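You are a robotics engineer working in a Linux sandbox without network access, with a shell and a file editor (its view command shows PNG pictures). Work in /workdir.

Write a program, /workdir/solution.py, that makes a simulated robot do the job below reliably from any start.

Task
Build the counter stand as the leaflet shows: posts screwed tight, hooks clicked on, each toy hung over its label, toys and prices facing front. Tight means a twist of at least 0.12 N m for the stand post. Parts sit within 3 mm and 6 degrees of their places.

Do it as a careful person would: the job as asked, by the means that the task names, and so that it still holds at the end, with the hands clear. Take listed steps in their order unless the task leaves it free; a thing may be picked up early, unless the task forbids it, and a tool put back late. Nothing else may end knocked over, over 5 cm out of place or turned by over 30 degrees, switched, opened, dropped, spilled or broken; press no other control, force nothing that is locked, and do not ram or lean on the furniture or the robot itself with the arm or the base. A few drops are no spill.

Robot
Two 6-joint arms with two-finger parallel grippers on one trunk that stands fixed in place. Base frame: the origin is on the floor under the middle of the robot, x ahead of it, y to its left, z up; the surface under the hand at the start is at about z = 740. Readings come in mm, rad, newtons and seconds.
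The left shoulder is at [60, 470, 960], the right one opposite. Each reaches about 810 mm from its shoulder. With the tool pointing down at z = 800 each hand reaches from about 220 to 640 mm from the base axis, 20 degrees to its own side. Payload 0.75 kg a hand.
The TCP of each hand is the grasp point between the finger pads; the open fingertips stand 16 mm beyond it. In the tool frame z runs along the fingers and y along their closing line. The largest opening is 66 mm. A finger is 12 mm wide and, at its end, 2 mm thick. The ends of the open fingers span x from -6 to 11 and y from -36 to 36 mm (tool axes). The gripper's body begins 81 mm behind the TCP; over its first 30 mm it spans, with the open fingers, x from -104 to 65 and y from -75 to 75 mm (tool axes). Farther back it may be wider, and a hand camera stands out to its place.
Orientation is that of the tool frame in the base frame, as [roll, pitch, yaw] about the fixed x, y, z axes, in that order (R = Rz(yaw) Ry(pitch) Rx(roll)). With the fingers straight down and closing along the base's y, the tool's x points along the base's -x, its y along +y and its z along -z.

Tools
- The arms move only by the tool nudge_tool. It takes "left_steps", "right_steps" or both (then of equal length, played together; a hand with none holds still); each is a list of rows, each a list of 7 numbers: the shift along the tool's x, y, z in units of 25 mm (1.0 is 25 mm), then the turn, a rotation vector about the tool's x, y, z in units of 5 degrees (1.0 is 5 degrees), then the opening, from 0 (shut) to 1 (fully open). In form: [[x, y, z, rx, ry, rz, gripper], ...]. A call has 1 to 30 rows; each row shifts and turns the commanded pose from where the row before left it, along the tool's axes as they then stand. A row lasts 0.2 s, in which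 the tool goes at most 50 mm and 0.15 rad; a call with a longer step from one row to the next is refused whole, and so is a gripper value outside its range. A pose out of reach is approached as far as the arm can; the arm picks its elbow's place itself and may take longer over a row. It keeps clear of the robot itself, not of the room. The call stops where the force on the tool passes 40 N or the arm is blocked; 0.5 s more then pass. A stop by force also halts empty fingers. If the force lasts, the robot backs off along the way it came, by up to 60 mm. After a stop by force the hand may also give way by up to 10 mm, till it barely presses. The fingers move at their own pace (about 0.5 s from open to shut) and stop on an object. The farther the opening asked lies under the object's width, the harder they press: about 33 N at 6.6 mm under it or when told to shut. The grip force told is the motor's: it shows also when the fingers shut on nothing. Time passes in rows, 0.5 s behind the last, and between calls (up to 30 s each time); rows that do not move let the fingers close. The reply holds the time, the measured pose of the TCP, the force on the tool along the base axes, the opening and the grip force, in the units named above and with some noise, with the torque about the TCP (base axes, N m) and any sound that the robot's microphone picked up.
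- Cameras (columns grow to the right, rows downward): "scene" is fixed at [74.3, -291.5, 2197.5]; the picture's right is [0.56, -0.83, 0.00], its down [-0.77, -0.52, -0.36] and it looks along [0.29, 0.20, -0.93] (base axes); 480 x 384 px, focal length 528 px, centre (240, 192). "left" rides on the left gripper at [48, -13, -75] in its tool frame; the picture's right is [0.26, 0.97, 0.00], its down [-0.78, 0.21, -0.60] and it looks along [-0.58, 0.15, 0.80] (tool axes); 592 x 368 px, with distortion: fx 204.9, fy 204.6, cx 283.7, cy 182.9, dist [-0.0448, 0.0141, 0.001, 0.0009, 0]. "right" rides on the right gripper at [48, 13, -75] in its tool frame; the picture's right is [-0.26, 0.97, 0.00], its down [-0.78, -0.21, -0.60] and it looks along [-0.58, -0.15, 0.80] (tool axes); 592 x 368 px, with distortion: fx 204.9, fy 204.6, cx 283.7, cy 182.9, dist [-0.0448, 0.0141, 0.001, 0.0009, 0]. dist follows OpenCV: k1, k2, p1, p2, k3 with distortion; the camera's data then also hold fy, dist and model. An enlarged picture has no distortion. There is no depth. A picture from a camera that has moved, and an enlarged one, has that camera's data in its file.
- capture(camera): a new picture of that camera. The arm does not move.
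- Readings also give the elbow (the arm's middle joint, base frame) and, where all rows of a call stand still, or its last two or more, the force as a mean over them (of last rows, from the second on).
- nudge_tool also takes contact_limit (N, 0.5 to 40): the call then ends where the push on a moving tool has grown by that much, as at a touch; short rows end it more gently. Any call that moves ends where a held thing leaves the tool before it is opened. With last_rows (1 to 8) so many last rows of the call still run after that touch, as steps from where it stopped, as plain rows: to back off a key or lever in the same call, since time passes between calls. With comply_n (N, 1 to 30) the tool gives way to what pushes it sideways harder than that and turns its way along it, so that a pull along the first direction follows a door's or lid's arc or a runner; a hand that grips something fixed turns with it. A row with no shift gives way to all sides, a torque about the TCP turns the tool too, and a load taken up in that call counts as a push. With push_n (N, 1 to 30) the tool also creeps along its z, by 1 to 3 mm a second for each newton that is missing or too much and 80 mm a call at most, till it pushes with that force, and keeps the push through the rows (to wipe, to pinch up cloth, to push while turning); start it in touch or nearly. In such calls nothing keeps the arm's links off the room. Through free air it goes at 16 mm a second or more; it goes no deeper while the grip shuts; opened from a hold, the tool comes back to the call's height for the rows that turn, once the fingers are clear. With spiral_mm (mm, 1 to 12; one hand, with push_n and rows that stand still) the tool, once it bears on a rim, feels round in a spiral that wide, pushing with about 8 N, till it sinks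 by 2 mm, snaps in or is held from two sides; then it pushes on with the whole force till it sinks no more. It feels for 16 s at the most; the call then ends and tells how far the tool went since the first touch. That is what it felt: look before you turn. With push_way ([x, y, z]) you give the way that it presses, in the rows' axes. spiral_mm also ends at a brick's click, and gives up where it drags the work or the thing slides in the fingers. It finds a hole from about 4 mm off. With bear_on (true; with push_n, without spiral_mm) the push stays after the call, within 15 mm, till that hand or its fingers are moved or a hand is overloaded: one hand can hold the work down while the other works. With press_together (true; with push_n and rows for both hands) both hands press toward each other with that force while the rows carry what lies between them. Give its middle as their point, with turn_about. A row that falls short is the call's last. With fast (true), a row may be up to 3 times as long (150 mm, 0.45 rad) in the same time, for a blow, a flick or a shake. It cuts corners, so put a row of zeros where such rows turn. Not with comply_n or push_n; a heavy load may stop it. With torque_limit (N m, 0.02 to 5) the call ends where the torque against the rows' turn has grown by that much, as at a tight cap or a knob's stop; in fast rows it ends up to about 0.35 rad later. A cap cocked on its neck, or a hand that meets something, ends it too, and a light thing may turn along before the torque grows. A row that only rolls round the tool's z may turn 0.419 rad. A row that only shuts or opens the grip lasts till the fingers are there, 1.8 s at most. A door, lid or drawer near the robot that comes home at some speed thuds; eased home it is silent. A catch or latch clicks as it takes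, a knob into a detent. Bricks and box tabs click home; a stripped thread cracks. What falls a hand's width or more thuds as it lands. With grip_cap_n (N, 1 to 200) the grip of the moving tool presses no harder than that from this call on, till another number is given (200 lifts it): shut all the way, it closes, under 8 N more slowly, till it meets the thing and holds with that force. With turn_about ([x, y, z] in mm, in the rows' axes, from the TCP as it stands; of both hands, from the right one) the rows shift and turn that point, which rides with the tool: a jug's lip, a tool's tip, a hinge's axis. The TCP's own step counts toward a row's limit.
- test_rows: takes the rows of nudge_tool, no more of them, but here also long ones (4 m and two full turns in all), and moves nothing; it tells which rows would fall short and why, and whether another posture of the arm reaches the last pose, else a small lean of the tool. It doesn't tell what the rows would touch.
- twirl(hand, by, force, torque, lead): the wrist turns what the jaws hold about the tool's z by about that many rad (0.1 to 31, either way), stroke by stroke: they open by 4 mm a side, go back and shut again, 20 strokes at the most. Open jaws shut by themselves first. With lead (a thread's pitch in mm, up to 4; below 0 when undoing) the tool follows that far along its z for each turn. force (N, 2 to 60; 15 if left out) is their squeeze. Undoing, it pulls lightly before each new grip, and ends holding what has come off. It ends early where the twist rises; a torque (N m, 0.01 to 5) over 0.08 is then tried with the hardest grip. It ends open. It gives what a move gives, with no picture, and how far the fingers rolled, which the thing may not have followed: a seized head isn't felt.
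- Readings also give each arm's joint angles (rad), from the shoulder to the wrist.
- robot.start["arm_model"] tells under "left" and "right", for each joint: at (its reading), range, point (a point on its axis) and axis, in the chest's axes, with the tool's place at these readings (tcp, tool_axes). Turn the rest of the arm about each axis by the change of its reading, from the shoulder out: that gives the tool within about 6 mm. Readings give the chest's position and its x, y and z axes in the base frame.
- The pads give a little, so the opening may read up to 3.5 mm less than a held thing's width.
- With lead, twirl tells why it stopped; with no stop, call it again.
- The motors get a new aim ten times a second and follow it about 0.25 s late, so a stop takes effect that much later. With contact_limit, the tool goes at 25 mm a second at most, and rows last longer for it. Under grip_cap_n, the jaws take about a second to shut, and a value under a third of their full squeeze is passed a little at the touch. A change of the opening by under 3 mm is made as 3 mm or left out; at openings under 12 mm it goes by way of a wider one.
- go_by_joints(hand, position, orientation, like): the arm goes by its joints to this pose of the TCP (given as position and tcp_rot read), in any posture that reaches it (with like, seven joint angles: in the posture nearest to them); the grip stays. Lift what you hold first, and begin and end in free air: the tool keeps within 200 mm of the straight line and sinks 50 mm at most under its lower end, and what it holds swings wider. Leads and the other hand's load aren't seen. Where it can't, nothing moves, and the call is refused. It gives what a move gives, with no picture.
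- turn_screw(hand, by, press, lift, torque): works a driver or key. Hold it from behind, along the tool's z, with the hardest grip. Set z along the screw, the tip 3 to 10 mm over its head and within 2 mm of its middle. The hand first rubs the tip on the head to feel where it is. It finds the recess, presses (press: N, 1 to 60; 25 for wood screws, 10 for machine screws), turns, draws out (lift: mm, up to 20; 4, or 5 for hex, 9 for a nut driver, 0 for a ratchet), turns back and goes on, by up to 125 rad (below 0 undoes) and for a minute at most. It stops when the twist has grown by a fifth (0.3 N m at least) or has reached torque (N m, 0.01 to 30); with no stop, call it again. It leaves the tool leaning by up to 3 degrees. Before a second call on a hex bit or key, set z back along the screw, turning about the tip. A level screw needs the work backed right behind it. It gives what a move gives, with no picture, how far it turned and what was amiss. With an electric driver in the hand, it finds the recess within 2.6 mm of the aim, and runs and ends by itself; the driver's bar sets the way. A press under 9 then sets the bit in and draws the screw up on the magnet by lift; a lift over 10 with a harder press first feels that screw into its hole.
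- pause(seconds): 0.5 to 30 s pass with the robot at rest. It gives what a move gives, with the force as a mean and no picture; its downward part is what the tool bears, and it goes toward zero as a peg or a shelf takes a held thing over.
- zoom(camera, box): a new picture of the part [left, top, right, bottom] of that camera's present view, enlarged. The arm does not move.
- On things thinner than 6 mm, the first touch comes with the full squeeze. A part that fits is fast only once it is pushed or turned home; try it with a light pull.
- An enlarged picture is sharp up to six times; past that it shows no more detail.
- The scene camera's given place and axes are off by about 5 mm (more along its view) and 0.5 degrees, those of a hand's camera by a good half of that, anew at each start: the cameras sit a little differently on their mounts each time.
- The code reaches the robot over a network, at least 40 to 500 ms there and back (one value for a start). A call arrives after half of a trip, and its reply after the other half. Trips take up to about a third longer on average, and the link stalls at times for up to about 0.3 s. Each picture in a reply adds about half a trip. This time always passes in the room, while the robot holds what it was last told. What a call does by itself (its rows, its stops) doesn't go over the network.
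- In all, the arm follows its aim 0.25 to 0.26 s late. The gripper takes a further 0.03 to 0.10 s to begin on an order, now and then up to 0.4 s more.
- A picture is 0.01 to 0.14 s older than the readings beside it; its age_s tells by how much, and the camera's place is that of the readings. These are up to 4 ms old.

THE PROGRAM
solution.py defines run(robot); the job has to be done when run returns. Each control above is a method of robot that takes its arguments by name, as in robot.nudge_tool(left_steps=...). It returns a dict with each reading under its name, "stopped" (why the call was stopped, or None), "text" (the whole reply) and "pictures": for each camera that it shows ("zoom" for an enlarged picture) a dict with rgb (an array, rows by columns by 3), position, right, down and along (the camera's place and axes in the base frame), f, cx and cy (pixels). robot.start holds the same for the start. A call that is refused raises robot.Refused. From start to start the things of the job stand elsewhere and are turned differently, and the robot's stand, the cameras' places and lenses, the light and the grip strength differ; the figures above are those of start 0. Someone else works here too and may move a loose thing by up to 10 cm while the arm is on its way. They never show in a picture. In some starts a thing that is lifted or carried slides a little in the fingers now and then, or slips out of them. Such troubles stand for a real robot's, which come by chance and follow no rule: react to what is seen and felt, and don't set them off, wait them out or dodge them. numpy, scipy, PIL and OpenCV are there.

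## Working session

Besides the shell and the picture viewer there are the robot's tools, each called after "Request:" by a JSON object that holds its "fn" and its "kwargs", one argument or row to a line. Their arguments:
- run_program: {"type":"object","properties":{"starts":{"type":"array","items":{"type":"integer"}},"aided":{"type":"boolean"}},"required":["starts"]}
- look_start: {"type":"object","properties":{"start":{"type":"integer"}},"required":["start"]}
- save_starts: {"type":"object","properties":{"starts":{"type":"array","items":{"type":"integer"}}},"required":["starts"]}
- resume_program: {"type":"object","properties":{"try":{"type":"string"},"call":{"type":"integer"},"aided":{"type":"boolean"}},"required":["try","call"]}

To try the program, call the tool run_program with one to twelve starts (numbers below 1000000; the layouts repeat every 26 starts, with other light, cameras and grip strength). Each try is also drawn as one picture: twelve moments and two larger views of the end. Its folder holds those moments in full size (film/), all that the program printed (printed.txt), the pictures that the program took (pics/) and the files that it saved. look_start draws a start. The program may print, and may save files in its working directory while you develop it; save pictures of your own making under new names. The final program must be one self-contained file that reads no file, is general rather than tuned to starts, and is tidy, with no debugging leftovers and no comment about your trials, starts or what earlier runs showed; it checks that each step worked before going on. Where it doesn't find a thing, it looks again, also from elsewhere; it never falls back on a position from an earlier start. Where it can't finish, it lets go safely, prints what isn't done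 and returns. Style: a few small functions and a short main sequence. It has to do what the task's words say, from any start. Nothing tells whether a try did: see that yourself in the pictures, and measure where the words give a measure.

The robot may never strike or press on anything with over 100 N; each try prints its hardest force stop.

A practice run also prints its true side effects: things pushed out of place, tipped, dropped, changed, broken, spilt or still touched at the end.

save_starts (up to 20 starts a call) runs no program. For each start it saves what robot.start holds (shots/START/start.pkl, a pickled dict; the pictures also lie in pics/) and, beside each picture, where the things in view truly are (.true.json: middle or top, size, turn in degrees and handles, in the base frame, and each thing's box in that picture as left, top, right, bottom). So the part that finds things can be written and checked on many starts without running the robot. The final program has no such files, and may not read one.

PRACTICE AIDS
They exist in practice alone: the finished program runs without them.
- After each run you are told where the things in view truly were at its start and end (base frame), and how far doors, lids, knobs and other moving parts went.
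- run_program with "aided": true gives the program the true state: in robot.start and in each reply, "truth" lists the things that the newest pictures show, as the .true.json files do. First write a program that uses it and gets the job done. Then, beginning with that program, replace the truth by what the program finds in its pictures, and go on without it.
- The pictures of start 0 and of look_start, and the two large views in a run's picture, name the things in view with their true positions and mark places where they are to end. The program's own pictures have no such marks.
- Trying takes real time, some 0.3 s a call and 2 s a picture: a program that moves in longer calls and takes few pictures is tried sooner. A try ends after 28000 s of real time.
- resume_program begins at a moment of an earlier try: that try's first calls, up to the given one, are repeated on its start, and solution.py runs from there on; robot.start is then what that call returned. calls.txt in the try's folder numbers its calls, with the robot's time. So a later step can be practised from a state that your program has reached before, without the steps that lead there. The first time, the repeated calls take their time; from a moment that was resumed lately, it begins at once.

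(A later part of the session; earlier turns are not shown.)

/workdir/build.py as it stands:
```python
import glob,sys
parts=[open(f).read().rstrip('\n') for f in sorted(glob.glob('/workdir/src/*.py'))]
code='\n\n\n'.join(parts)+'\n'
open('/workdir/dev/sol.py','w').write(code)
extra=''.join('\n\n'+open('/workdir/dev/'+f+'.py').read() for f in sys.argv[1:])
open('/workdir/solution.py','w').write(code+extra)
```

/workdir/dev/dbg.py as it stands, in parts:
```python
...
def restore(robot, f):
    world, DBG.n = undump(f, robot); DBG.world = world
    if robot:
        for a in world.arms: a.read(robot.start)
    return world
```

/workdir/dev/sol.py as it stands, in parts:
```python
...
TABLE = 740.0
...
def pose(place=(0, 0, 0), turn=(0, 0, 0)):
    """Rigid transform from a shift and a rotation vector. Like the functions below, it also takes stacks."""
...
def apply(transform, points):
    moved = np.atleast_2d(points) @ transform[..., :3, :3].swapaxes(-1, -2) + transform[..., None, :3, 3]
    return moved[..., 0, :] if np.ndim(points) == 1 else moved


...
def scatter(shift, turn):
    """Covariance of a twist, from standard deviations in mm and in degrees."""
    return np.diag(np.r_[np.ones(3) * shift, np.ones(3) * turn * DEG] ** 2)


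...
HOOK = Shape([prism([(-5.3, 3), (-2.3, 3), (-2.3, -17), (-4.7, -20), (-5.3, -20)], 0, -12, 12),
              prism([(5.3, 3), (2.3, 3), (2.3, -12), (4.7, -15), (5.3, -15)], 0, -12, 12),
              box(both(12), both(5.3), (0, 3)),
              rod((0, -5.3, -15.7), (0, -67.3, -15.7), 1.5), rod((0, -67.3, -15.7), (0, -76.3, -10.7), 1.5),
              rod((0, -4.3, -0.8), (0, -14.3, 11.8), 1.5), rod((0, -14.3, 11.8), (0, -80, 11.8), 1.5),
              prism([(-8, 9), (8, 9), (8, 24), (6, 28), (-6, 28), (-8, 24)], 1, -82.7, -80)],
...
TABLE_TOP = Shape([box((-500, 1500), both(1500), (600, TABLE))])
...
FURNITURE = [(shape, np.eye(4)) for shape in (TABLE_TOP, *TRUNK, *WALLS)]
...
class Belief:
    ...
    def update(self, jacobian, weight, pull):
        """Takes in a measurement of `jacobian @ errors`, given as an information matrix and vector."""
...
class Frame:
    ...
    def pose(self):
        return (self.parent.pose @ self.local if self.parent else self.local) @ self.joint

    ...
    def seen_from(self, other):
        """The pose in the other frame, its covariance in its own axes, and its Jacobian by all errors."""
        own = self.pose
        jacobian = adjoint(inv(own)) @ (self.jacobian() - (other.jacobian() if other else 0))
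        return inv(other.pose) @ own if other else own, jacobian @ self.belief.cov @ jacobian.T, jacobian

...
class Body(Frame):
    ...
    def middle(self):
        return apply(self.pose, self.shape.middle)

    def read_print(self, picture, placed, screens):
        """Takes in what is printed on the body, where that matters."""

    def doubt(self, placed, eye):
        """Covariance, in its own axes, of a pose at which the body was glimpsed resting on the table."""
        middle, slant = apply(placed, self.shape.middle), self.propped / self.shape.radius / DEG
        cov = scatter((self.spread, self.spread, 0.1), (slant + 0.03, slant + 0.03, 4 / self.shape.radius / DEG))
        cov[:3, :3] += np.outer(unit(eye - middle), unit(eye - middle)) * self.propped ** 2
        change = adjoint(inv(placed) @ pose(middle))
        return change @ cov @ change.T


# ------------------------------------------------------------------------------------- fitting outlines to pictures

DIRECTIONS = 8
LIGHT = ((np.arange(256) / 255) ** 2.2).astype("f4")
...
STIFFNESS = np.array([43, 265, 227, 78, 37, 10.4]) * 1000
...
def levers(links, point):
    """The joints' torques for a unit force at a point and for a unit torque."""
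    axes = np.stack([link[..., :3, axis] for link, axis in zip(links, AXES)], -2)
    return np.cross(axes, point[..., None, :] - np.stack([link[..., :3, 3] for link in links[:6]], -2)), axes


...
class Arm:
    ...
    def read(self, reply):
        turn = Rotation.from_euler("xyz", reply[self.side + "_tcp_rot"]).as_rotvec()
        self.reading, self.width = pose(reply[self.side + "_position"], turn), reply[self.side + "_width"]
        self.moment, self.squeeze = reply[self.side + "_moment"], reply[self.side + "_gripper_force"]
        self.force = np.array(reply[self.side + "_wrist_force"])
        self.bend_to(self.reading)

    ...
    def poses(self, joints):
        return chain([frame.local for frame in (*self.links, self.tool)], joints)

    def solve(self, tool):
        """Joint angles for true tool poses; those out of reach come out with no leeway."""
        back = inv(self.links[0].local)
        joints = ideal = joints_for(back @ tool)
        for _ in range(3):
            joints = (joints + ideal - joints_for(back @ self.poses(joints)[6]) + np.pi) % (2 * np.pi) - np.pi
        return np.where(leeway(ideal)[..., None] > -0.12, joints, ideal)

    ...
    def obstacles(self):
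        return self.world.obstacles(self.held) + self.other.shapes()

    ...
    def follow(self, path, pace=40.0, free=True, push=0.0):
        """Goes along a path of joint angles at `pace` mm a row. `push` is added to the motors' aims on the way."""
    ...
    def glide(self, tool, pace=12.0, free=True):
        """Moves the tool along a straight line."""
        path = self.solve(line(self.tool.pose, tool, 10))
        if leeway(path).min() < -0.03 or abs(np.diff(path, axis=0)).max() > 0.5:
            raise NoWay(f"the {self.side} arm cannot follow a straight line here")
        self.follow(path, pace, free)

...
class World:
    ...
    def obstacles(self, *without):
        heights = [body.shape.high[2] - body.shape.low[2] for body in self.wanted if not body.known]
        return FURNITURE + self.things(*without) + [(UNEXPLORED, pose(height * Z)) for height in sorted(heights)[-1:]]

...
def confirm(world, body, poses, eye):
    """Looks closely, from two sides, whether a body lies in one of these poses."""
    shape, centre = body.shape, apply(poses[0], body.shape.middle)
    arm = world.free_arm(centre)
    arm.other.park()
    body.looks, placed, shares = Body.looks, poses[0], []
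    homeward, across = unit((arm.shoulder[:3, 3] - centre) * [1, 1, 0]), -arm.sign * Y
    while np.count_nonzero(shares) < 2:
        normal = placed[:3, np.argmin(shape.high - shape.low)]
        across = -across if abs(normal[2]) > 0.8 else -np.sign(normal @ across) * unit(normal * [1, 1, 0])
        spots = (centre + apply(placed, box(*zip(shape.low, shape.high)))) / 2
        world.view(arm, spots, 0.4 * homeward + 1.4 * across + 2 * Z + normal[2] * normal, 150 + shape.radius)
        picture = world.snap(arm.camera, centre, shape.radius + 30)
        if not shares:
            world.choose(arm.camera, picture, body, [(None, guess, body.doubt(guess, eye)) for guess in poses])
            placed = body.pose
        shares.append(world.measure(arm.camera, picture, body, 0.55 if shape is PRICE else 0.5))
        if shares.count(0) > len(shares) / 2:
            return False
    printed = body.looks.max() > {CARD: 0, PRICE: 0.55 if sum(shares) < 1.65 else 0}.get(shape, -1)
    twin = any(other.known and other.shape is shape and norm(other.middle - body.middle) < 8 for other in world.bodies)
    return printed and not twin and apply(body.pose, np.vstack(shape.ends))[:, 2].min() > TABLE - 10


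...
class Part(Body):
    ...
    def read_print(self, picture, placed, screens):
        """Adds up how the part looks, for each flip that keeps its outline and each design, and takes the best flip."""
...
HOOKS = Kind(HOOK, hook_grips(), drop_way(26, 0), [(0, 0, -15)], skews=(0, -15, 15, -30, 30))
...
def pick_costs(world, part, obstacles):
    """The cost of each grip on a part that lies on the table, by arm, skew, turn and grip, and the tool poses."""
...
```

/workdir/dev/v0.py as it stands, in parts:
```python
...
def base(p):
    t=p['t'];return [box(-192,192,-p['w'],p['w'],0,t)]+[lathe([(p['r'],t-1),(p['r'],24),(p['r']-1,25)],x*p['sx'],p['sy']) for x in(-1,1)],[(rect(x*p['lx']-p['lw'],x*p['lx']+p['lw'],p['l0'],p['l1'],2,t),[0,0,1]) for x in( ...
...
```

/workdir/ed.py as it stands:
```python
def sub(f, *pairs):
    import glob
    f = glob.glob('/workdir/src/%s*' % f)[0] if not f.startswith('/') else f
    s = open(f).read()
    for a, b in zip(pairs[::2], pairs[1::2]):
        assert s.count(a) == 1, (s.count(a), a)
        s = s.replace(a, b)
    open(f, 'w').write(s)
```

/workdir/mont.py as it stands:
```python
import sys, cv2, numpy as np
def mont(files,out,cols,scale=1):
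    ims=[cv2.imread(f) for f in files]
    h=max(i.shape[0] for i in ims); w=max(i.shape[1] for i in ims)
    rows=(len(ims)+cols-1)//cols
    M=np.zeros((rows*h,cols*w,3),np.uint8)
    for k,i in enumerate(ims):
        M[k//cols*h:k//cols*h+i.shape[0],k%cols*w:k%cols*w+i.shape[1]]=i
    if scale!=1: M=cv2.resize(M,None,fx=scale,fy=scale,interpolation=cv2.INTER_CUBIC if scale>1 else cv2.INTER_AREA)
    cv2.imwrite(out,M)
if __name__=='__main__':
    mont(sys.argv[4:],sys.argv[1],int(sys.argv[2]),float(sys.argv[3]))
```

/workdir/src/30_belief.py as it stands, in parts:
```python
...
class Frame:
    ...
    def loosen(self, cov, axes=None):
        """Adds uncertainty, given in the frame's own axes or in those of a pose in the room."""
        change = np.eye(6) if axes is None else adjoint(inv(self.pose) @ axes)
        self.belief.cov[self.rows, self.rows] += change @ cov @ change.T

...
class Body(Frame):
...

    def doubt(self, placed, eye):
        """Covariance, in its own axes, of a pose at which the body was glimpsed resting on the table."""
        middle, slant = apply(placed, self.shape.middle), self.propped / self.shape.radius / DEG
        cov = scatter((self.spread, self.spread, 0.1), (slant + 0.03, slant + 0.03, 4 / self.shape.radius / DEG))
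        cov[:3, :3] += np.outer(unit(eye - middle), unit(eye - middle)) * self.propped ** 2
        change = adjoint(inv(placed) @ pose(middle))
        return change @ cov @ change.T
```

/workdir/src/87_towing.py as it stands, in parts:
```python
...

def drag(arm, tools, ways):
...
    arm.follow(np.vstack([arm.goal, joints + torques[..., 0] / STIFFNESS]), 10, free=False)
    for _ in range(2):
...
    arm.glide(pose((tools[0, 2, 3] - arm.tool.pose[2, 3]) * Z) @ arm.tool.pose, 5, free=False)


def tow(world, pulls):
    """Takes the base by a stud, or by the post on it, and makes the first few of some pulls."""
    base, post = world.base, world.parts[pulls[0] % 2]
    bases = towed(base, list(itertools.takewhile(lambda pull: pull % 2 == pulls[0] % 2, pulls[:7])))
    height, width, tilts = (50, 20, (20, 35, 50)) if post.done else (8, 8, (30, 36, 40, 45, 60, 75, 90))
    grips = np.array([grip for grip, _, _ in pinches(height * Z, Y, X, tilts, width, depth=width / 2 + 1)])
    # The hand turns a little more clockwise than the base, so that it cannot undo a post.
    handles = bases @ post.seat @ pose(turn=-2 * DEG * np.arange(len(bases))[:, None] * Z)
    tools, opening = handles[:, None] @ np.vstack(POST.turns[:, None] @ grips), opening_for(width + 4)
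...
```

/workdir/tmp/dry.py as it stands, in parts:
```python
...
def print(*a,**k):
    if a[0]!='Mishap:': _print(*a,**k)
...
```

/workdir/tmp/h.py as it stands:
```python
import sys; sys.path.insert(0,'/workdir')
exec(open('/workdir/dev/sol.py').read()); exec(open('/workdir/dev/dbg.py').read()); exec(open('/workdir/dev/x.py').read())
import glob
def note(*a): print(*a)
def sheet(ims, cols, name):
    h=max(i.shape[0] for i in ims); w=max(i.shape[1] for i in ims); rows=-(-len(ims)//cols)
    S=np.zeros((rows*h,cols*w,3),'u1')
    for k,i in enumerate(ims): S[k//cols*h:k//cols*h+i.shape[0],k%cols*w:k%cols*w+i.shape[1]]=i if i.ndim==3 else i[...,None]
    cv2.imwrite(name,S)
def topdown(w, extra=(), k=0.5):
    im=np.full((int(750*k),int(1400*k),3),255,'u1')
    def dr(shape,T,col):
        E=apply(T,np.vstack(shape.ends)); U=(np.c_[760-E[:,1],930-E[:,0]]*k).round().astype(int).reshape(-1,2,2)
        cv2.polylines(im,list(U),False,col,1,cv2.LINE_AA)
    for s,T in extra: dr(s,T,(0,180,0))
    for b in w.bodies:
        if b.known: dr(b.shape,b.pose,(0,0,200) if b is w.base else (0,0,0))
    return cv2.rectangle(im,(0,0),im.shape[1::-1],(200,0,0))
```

```bash
cd /workdir && cat > tmp/e.py <<'E'
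from ed import sub
s=open('src/87_towing.py').read()
a=s.index('def drag('); b=s.index('def tow(')
s=s[:a]+'''def drag(arm, tools, ways):
    """Takes the held end of the base along, pulling harder where the other end has to slide and while it lags."""
    joints, push = arm.solve(pose(5 * Z) @ tools), 0
    torques = levers(arm.poses(joints), tools[:, :3, 3])[0] @ (4 * (Z + ways))[..., None]
    arm.follow(np.vstack([arm.goal, joints + torques[..., 0] / STIFFNESS]), 10, free=False)
    for _ in range(2):
        if norm((tools[-1] - arm.tool.pose)[:2, 3]) > 12:
            push += 0.8 * (joints[-1] - arm.joints)
            arm.follow([arm.goal, arm.goal], free=False, push=push)
    arm.glide(pose((tools[0, 2, 3] - arm.tool.pose[2, 3]) * Z) @ arm.tool.pose, 5, free=False)


'''+s[b:]
open('src/87_towing.py','w').write(s)
E
PYTHONPATH=. python tmp/e.py; grep -n "def drag" -A12 src/87*; ./lg 041_start38 . 170 193 202; ./lg 041_start43 'ASIDE|PICK|GRIP|DOWN|MISHAP' 170 149 260
```

```text
106:def drag(arm, tools, ways):
107-    """Takes the held end of the base along, pulling harder where the other end has to slide and while it lags."""
108-    joints, push = arm.solve(pose(5 * Z) @ tools), 0
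109-    torques = levers(arm.poses(joints), tools[:, :3, 3])[0] @ (4 * (Z + ways))[..., None]
110-    arm.follow(np.vstack([arm.goal, joints + torques[..., 0] / STIFFNESS]), 10, free=False)
111-    for _ in range(2):
112-        if norm((tools[-1] - arm.tool.pose)[:2, 3]) > 12:
113-            push += 0.8 * (joints[-1] - arm.joints)
114-            arm.follow([arm.goal, arm.goal], free=False, push=push)
115-    arm.glide(pose((tools[0, 2, 3] - arm.tool.pose[2, 3]) * Z) @ arm.tool.pose, 5, free=False)
116-
117-
118-def tow(world, pulls):
193 PRINT price holder 0 [0.35] [0.35 -0.14 0.35 0.16]
193 fit r_price_holder ok 0.97 sur 2.5 inno [0.7 -1 -0.1 0.7 -0.3 -0.3] at [244.3 -213.9 753.3]
193 CONFIRM price holder True [244.29 -213.93 753.31]
193 CHECKPOINT seen
193 BODY blue toy card [431.0, 329.0, 751.0] toy card [-2 1 2.] tilt 90 0 dyaw 1
193 BODY display hook [473.0, -230.0, 782.0] hook [-2 0 -2.] tilt 3 4 dyaw 1
193 BODY display hook [475.0, -276.0, 782.0] hook [-4 1 1.] tilt 3 0 dyaw 0
193 BODY display hook [477.0, -322.0, 782.0] hook [-2 -1 -4.] tilt 3 2 dyaw 1
193 BODY green toy card [242.0, 515.0, 754.0] toy card [-4 2 3.] tilt 99 0 dyaw 0
193 BODY header sign [218.0, 100.0, 770.0] header [-2 -1 3.] tilt 0 0 dyaw -180
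193 BODY hook bar [288.0, 44.0, 765.0] bar [-3 -1 2.] tilt 0 0 dyaw 0
193 BODY pink toy card [329.0, 441.0, 751.0] toy card [-3 1 3.] tilt 90 0 dyaw 0
193 BODY price ticket holder [243.0, -215.0, 753.0] price holder [-2 0 -0.] tilt 0 0 dyaw 0
193 BODY price ticket holder [328.0, -224.0, 753.0] price holder [-2 0 -1.] tilt 0 0 dyaw 1
193 BODY price ticket holder [366.0, -119.0, 753.0] price holder [-2 0 -1.] tilt 0 0 dyaw 1
193 BODY price ticket holder [446.0, -157.0, 753.0] price holder [-2 0 -1.] tilt 0 0 dyaw 1
193 BODY stand base [541.0, 55.0, 752.0] base [0 0 0.] tilt 0 0 dyaw 1
193 BODY stand post [480.0, 446.0, 864.0] post [-1 2 1.] tilt 0 0 dyaw -180
193 BODY stand post [491.0, 371.0, 864.0] post [-1 2 2.] tilt 0 0 dyaw -180
193 BODY yellow toy card [536.0, 269.0, 751.0] toy card [-1 2 1.] tilt 90 0 dyaw 0
193 MISSING []
193 ASIDE toy card [432.28 331.42 753.81]
193 PICK toy card 0 3 0 49 3.6 54 [-32.22 0 -59.84] [0.5 0 0.87]
194 move r 2 8.1s tcp [41.2 -248.5 1120.9] miss [1.2 1.2 1] dq [-4.8 4.8 -7.1 -0.9 3.3 -5.4] F [1.1 -1.6 -1.1] w 65.9
196 move l 2 6.4s tcp [379.3 243.3 794.5] miss [0.9 0.3 0.5] dq [2.7 -2.2 0.2 -0.3 -2.2 -0.8] F [0.1 0.7 -0.6] w 23.8
197 fit l_toy_card FAIL 0.22 sur 1.1 inno [0.7 -1 0.2 0.2 0.3 -0.1] at [432.3 331.4 753.8]
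198 fit s_toy_card FAIL 0.06 sur 0.4 inno [1.3 0.4 0.1 0 -0.2 0.1] at [432.3 331.4 753.8]
199 fit l_toy_card FAIL 0.20 sur 1.2 inno [0.7 -1.2 0.2 0.2 0.3 -0.1] at [432.3 331.4 753.8]
200 fit r_toy_card FAIL
200 MISHAP the toy card is not where it was [23.8, 65.9]
201 move l 2 6.8s tcp [40.6 250.4 1119.6] miss [0.6 0.4 -0.4] dq [2.2 1.1 0.7 0.3 2.6 -0.6] F [-0.2 0.1 -0.2] w 23.8
202 fit s_base ok 0.85 sur 0.6 inno [0.4 -0.2 -1.2 0 -0.2 0.1] at [544.1 56.1 752.5]
202 ASIDE toy card [432.16 331.46 753.82]
149 ASIDE header [313.61 63.77 770.06]
149 PICK header 0 0 0 24 1.0 158 [-3.5 0 50.5] [0 0 -1.]
161 GRIP header 4 3.2 29.0
162 DOWN header 34 -11.2 37 [626 572 741.] [0 0 1.]
169 ASIDE bar [429.64 114.63 765.94]
169 PICK bar 0 0 0 26 1.1 114 [-3.5 -11.75 20.5] [0 0 -1.]
175 GRIP bar 3.5 3.5 29.1
176 MISHAP there is no room to put the bar down [3.5, 65.9]
179 ASIDE bar [28.59 254.97 1122.23]
179 MISHAP there is no room to put the bar down [3.5, 65.9]
180 DOWN bar 23 -4.3 19 [405 62 741.] [0 0 1.]
188 ASIDE toy card [333.8 336.67 756.74]
188 PICK toy card 0 4 0 97 2.7 89 [34.5 0 28.5] [-1 0 -0.]
200 GRIP toy card 1.6 0.0 29.2
201 DOWN toy card 4 3.6 11 [421 -165 776.] [0.51 0.84 0.16]
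208 ASIDE price holder [361.61 39.8 753.21]
208 PICK price holder 0 0 0 61 1.1 383 [1.97 0 25.98] [0.17 0 -0.98]
216 GRIP price holder 11 10.2 29.4
217 DOWN price holder 300 -10.9 34 [538 602 741.] [0 0 1.]
236 ASIDE bar [403.47 61.33 765.53]
236 PICK bar 0 0 0 27 1.4 91 [3.5 -11.75 20.5] [0 0 -1.]
245 GRIP bar 3.5 3.5 29.4
246 MISHAP there is no room to put the bar down [3.5, 21.4]
248 ASIDE bar [51.15 254.46 1121.28]
248 DOWN bar 1 -0.2 6 [332 539 741.] [0 0 1.]
```

View /workdir/runs/041_start43/film.png

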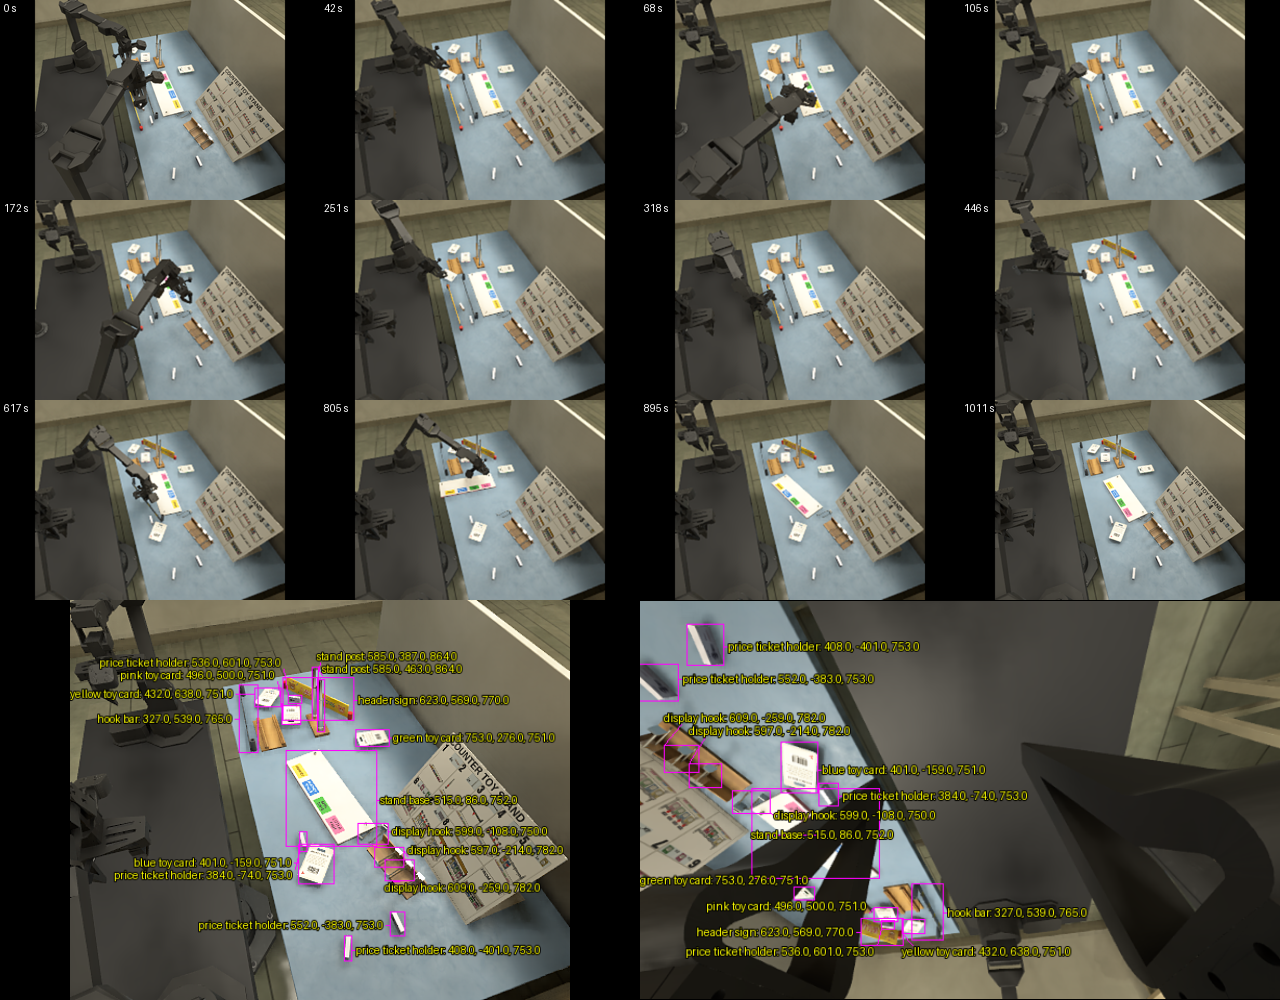

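```bash
cd /workdir && cat > tmp/t2.py <<'E'
exec(open('/workdir/tmp/h.py').read())
import glob
for f in sorted(glob.glob('/workdir/runs/04[01]*/state_seen.pkl')):
    w=restore(None,f)
    print(f[14:26],round(w.base.pose[2,3]-740,1),' '.join('%s%.0f'%(p.name[0],apply(p.pose,np.vstack(p.shape.ends))[:,2].min()-740) for p in w.parts))
w=restore(None,'/workdir/runs/041_start43/state_seen.pkl')
p=min(w.parts,key=lambda p:norm(p.middle-[598,-84,748]))
print(p.pose, apply(p.pose,[(0,-30,11.8),(0,-56,11.8),(0,-81,22),(0,0,-6)]))
for dz in (0,1,2,3,4):
    o=[(s,pose(-dz*Z) if s is TABLE_TOP else T) for s,T in w.obstacles(w.base)]
    c=pick_costs(w,p,o)[0]; print(dz,c.min(),np.isfinite(c).sum())
c=pick_costs(w,p,FURNITURE)[0]; print(c.min(),np.isfinite(c).sum())
c=pick_costs(w,p,w.obstacles(w.base,w.bodies[1]))[0]; print('no leaflet',c.min(),np.isfinite(c).sum())
cv2.imwrite('/workdir/tmp/a.png',topdown(w))
E
python build.py dbg x e1; python tmp/t2.py
```

```text
040_start38/ 0.0 p16 p16 b1 h20 h15 h16 h-3 t2 t2 t2 t3 p-1 p-1 p0 p-1 h1
040_start39/ -0.1 p13 p16 b1 h20 h20 h17 h-5 t2 t1 t2 t21 p1 p1 p-1 p-1 h0
040_start41/ -0.0 p15 p17 b1 h19 h16 h16 h6 t2 t1 t3 t1 p-0 p-1 p-0 p1 h1
040_start43/ -0.1 p14 p15 b-1 h17 h20 h18 h-1 t3 t1 t1 t0 p-0 p-2 p1 p0 h-1
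040_start45/ -0.1 p17 p16 b1 h17 h17 h-4 h-4 t3 t2 t2 t2 p0 p-0 p-1 p1 h-0
040_start48/ -0.0 p15 p15 b2 h17 h17 h17 h18 t1 t3 t22 t1 p-1 p1 p-2 p-1 h1
040_start52/ -0.1 p17 p17 b0 h17 h17 h-1 h-3 t2 t3 t0 t1 p-0 p-0 p-1 p-1 h-1
040_start57/ -0.0 p16 p15 b1 h17 h17 h-3 h-6 t1 t2 t1 t1 p-0 p1 p-1 p-1 h-0
040_start58/ -0.0 p17 p18 b-0 h17 h17 h-4 h-3 t2 t4 t2 t-1 p0 p-0 p-0 p-1 h-2
040_start60/ -0.1 p17 p20 b2 h17 h17 h16 h16 t6 t5 t-2 t5 p0 p-0 p-1 p-1 h-0
040_start62/ -0.1 p17 p17 b1 h17 h19 h17 h-4 t2 t2 t-0 t-0 p1 p-1 p-1 p-1 h2
040_start81/ -0.0 p15 p16 b1 h18 h18 h18 h-5 t1 t0 t4 t3 p0 p-1 p-2 p0 h1
041_start38/ 0.0 p16 p16 b2 h17 h21 h-8 h15 t3 t2 t3 t4 p-0 p-1 p-0 p0 h3
041_start43/ -0.1 p16 p14 b1 h16 h18 h15 h-3 t3 t2 t1 t2 p-0 p-2 p1 p0 h-0
041_start45/ -0.1 p16 p16 b2 h15 h-5 h16 h-4 t1 t1 t0 t0 p0 p-1 p-1 p1 h-0
041_start48/ -0.0 p15 p16 b1 h17 h18 h17 h17 t1 t2 t21 t1 p-0 p1 p-1 p-2 h1
041_start52/ -0.1 p17 p15 b0 h18 h17 h-1 h-5 t2 t4 t1 t1 p-0 p0 p-1 p-0 h-0
[[ -0.04   0.98  -0.21 636.  ]
 [  0.07   0.21   0.98 -79.89]
 [  1.     0.02  -0.08 749.75]
 [  0.     0.     0.     1.  ]] [[604.24 -74.65 748.11]
 [578.82 -80.09 747.49]
 [552.27 -75.36 746.1 ]
 [637.24 -85.75 750.21]]
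0 inf 0
1 6.46178278001806 7
2 5.493445567675694 10
3 4.799601635838647 17
4 4.302440734025778 25
9.085221107591266 1
no leaflet inf 0
```

View /workdir/tmp/a.png

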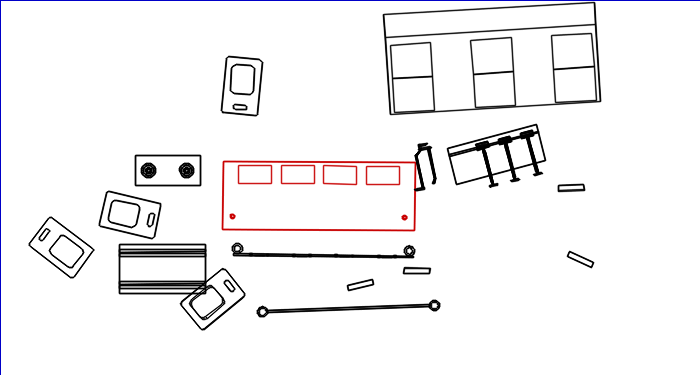

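```bash
cd /workdir && cat > tmp/e.py <<'E'
from ed import sub
sub('30','''    def read_print(self, picture, placed, screens):
        """Takes in what is printed on the body, where that matters."""
''','''    def read_print(self, picture, placed, screens):
        """Takes in what is printed on the body, where that matters."""

    def rest_on_table(self):
        """Takes in that no corner can lie under the table's top. Returns False if one seemed to lie far under it."""
        corners = np.vstack(self.shape.ends)
        for _ in range(5):
            own, _, jacobian = self.seen_from(None)
            depths, up = TABLE - apply(own, corners)[:, 2], own[2, :3]
            if not 0.5 < depths.max() < 10:
                break
            slope = np.r_[up, np.cross(corners[depths.argmax()], up)]
            self.belief.update(jacobian, np.outer(slope, slope), depths.max() * slope)
        return depths.max() < 10
''')
sub('65','''    return printed and not twin and apply(body.pose, np.vstack(shape.ends))[:, 2].min() > TABLE - 10''','''    return printed and not twin and body.rest_on_table()''')
E
PYTHONPATH=. python tmp/e.py; python build.py dbg x e1; cat > tmp/t2.py <<'E'
exec(open('/workdir/tmp/h.py').read())
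import glob
for f in sorted(glob.glob('/workdir/runs/04[01]*/state_seen.pkl')):
    w=restore(None,f)
    for p in w.parts:
        if p.kind is HOOKS and p.middle[2]<760:
            a=p.pose; t=w.arms[1].tool.pose; c0=pick_costs(w,p,w.obstacles(w.base))[0]; p.rest_on_table(); c=pick_costs(w,p,w.obstacles(w.base))[0]
            print(f[14:26],a[2],p.pose[2],apply(p.pose,np.vstack(p.shape.ends))[:,2].min().round(1),(w.arms[1].tool.pose-t)[:3,3],c0.min().round(1),c.min().round(1),np.isfinite(c).sum())
print(HOOK.rests[:,2])
E
python tmp/t2.py; ./lg 041_start38 'CAND|CONFIRM|PICK' 170 200 235;  python mont.py tmp/a.jpg 2 0.8 runs/041_start38/fits/019[789]*jpg
```

```text
040_start39/ [  0.02   0.05   1.   756.25] [  0.02   0.05   1.   759.19] 738.7 [ 0.53  0.4  -0.8 ] 1.4 1.4 191
040_start43/ [  1.     0.05  -0.01 751.47] [  1.     0.05  -0.01 751.89] 739.6 [ 0.02 -0.06 -0.34] 5.0 4.7 14
040_start45/ [  0.01   0.05   1.   756.4 ] [  0.01   0.05   1.   759.31] 739.0 [-0.4  -0.03  1.09] 1.4 1.4 243
040_start52/ [  1.     0.06   0.01 751.99] [  1.     0.06   0.01 752.36] 739.6 [-0.19  0.08  0.13] 4.1 3.8 41
040_start57/ [ -1.     0.06  -0.02 750.21] [ -1.     0.06  -0.01 752.39] 739.3 [-0.28 -0.15 -0.6 ] 3.8 3.8 33
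040_start57/ [ -0.03   0.07   1.   756.67] [ -0.03   0.06   1.   760.6 ] 739.1 [0.18 0.54 0.18] 1.5 1.5 213
040_start58/ [ -0.09   0.05   1.   757.34] [ -0.09   0.05   0.99 760.18] 739.0 [-0.81  0.32  0.79] 3.5 3.4 30
040_start62/ [  0.03   0.04   1.   756.95] [  0.02   0.04   1.   759.45] 739.0 [-0.68  0.12  1.77] 1.5 1.5 248
040_start81/ [ -0.99   0.07   0.12 749.84] [ -0.99   0.08   0.12 753.35] 738.7 [-0.49 -0.13  1.96] 3.2 2.6 104
041_start38/ [  0.51  -0.     0.86 754.92] [  0.51   0.03   0.86 762.31] 738.8 [-0.55  1.44  0.05] 1.4 1.4 255
041_start43/ [  1.     0.02  -0.08 749.75] [  1.     0.03  -0.07 751.61] 739.3 [-0.22 -0.35  1.04] inf 5.7 9
041_start45/ [ -0.02   0.05   1.   755.51] [ -0.01   0.05   1.   759.02] 738.7 [-0.52 -0.13  1.31] 1.4 1.4 250
041_start52/ [  1.     0.06   0.01 751.59] [  1.     0.05   0.01 751.95] 739.5 [-0.2   0.11  0.19] 4.2 4.0 39
041_start52/ [ -0.08   0.06   0.99 756.43] [ -0.08   0.06   0.99 759.74] 738.5 [-0.57  0.28  2.29] 1.6 1.6 225
[[ 0.    0.04  1.   20.2 ]
 [ 1.    0.05  0.   12.25]
 [-1.    0.05  0.   12.25]
 [ 0.   -0.21 -0.98 10.16]]
217 CAND toy card 0.94 [0.91 0.92 0.86 0.87] [405 253 757.]
222 CONFIRM toy card True [405.69 253.39 753.66]
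222 PICK toy card 0 6 0 95 3.4 40 [35.12 0 30.82] [-0.97 0 -0.26]
```

```bash
cd /workdir && cat > tmp/e.py <<'E'
s=open('src/30_belief.py').read()
a=s.index('    def rest_on_table('); b=s.index('    def doubt(')
s=s[:a]+'''    def raise_onto_table(self):
        """Raises the body if it seems to be sunk into the table, and returns by how much."""
        sunk = max(TABLE - apply(self.pose, np.vstack(self.shape.ends))[:, 2].min(), 0)
        self.local = pose(sunk * Z) @ self.local
        self.loosen(scatter(sunk * Z, 0), np.eye(4))
        return sunk

'''+s[b:]
open('src/30_belief.py','w').write(s)
from ed import sub
sub('65','body.rest_on_table()','body.raise_onto_table() < 11')
E
PYTHONPATH=. python tmp/e.py; python build.py dbg x e1; timeout 280 ./dry 0 12
```

```text
0 [602. 137.] -90 -> [477. -14.] -102 973 calls 54s  A:bar A:hookTTTT pos28s12 poHs36s17 baH ho ho ho hoH toHH to toH toH prH pr pr pr he NOT DONE []
12 [541.  59.] -18 -> [521.  72.] -81 944 calls 57s  A:toy  A:toy TTT pos36s14 pos19s7 baH hoH hoH ho ho to toHH to toH pr pr pr pr he NOT DONE []
```

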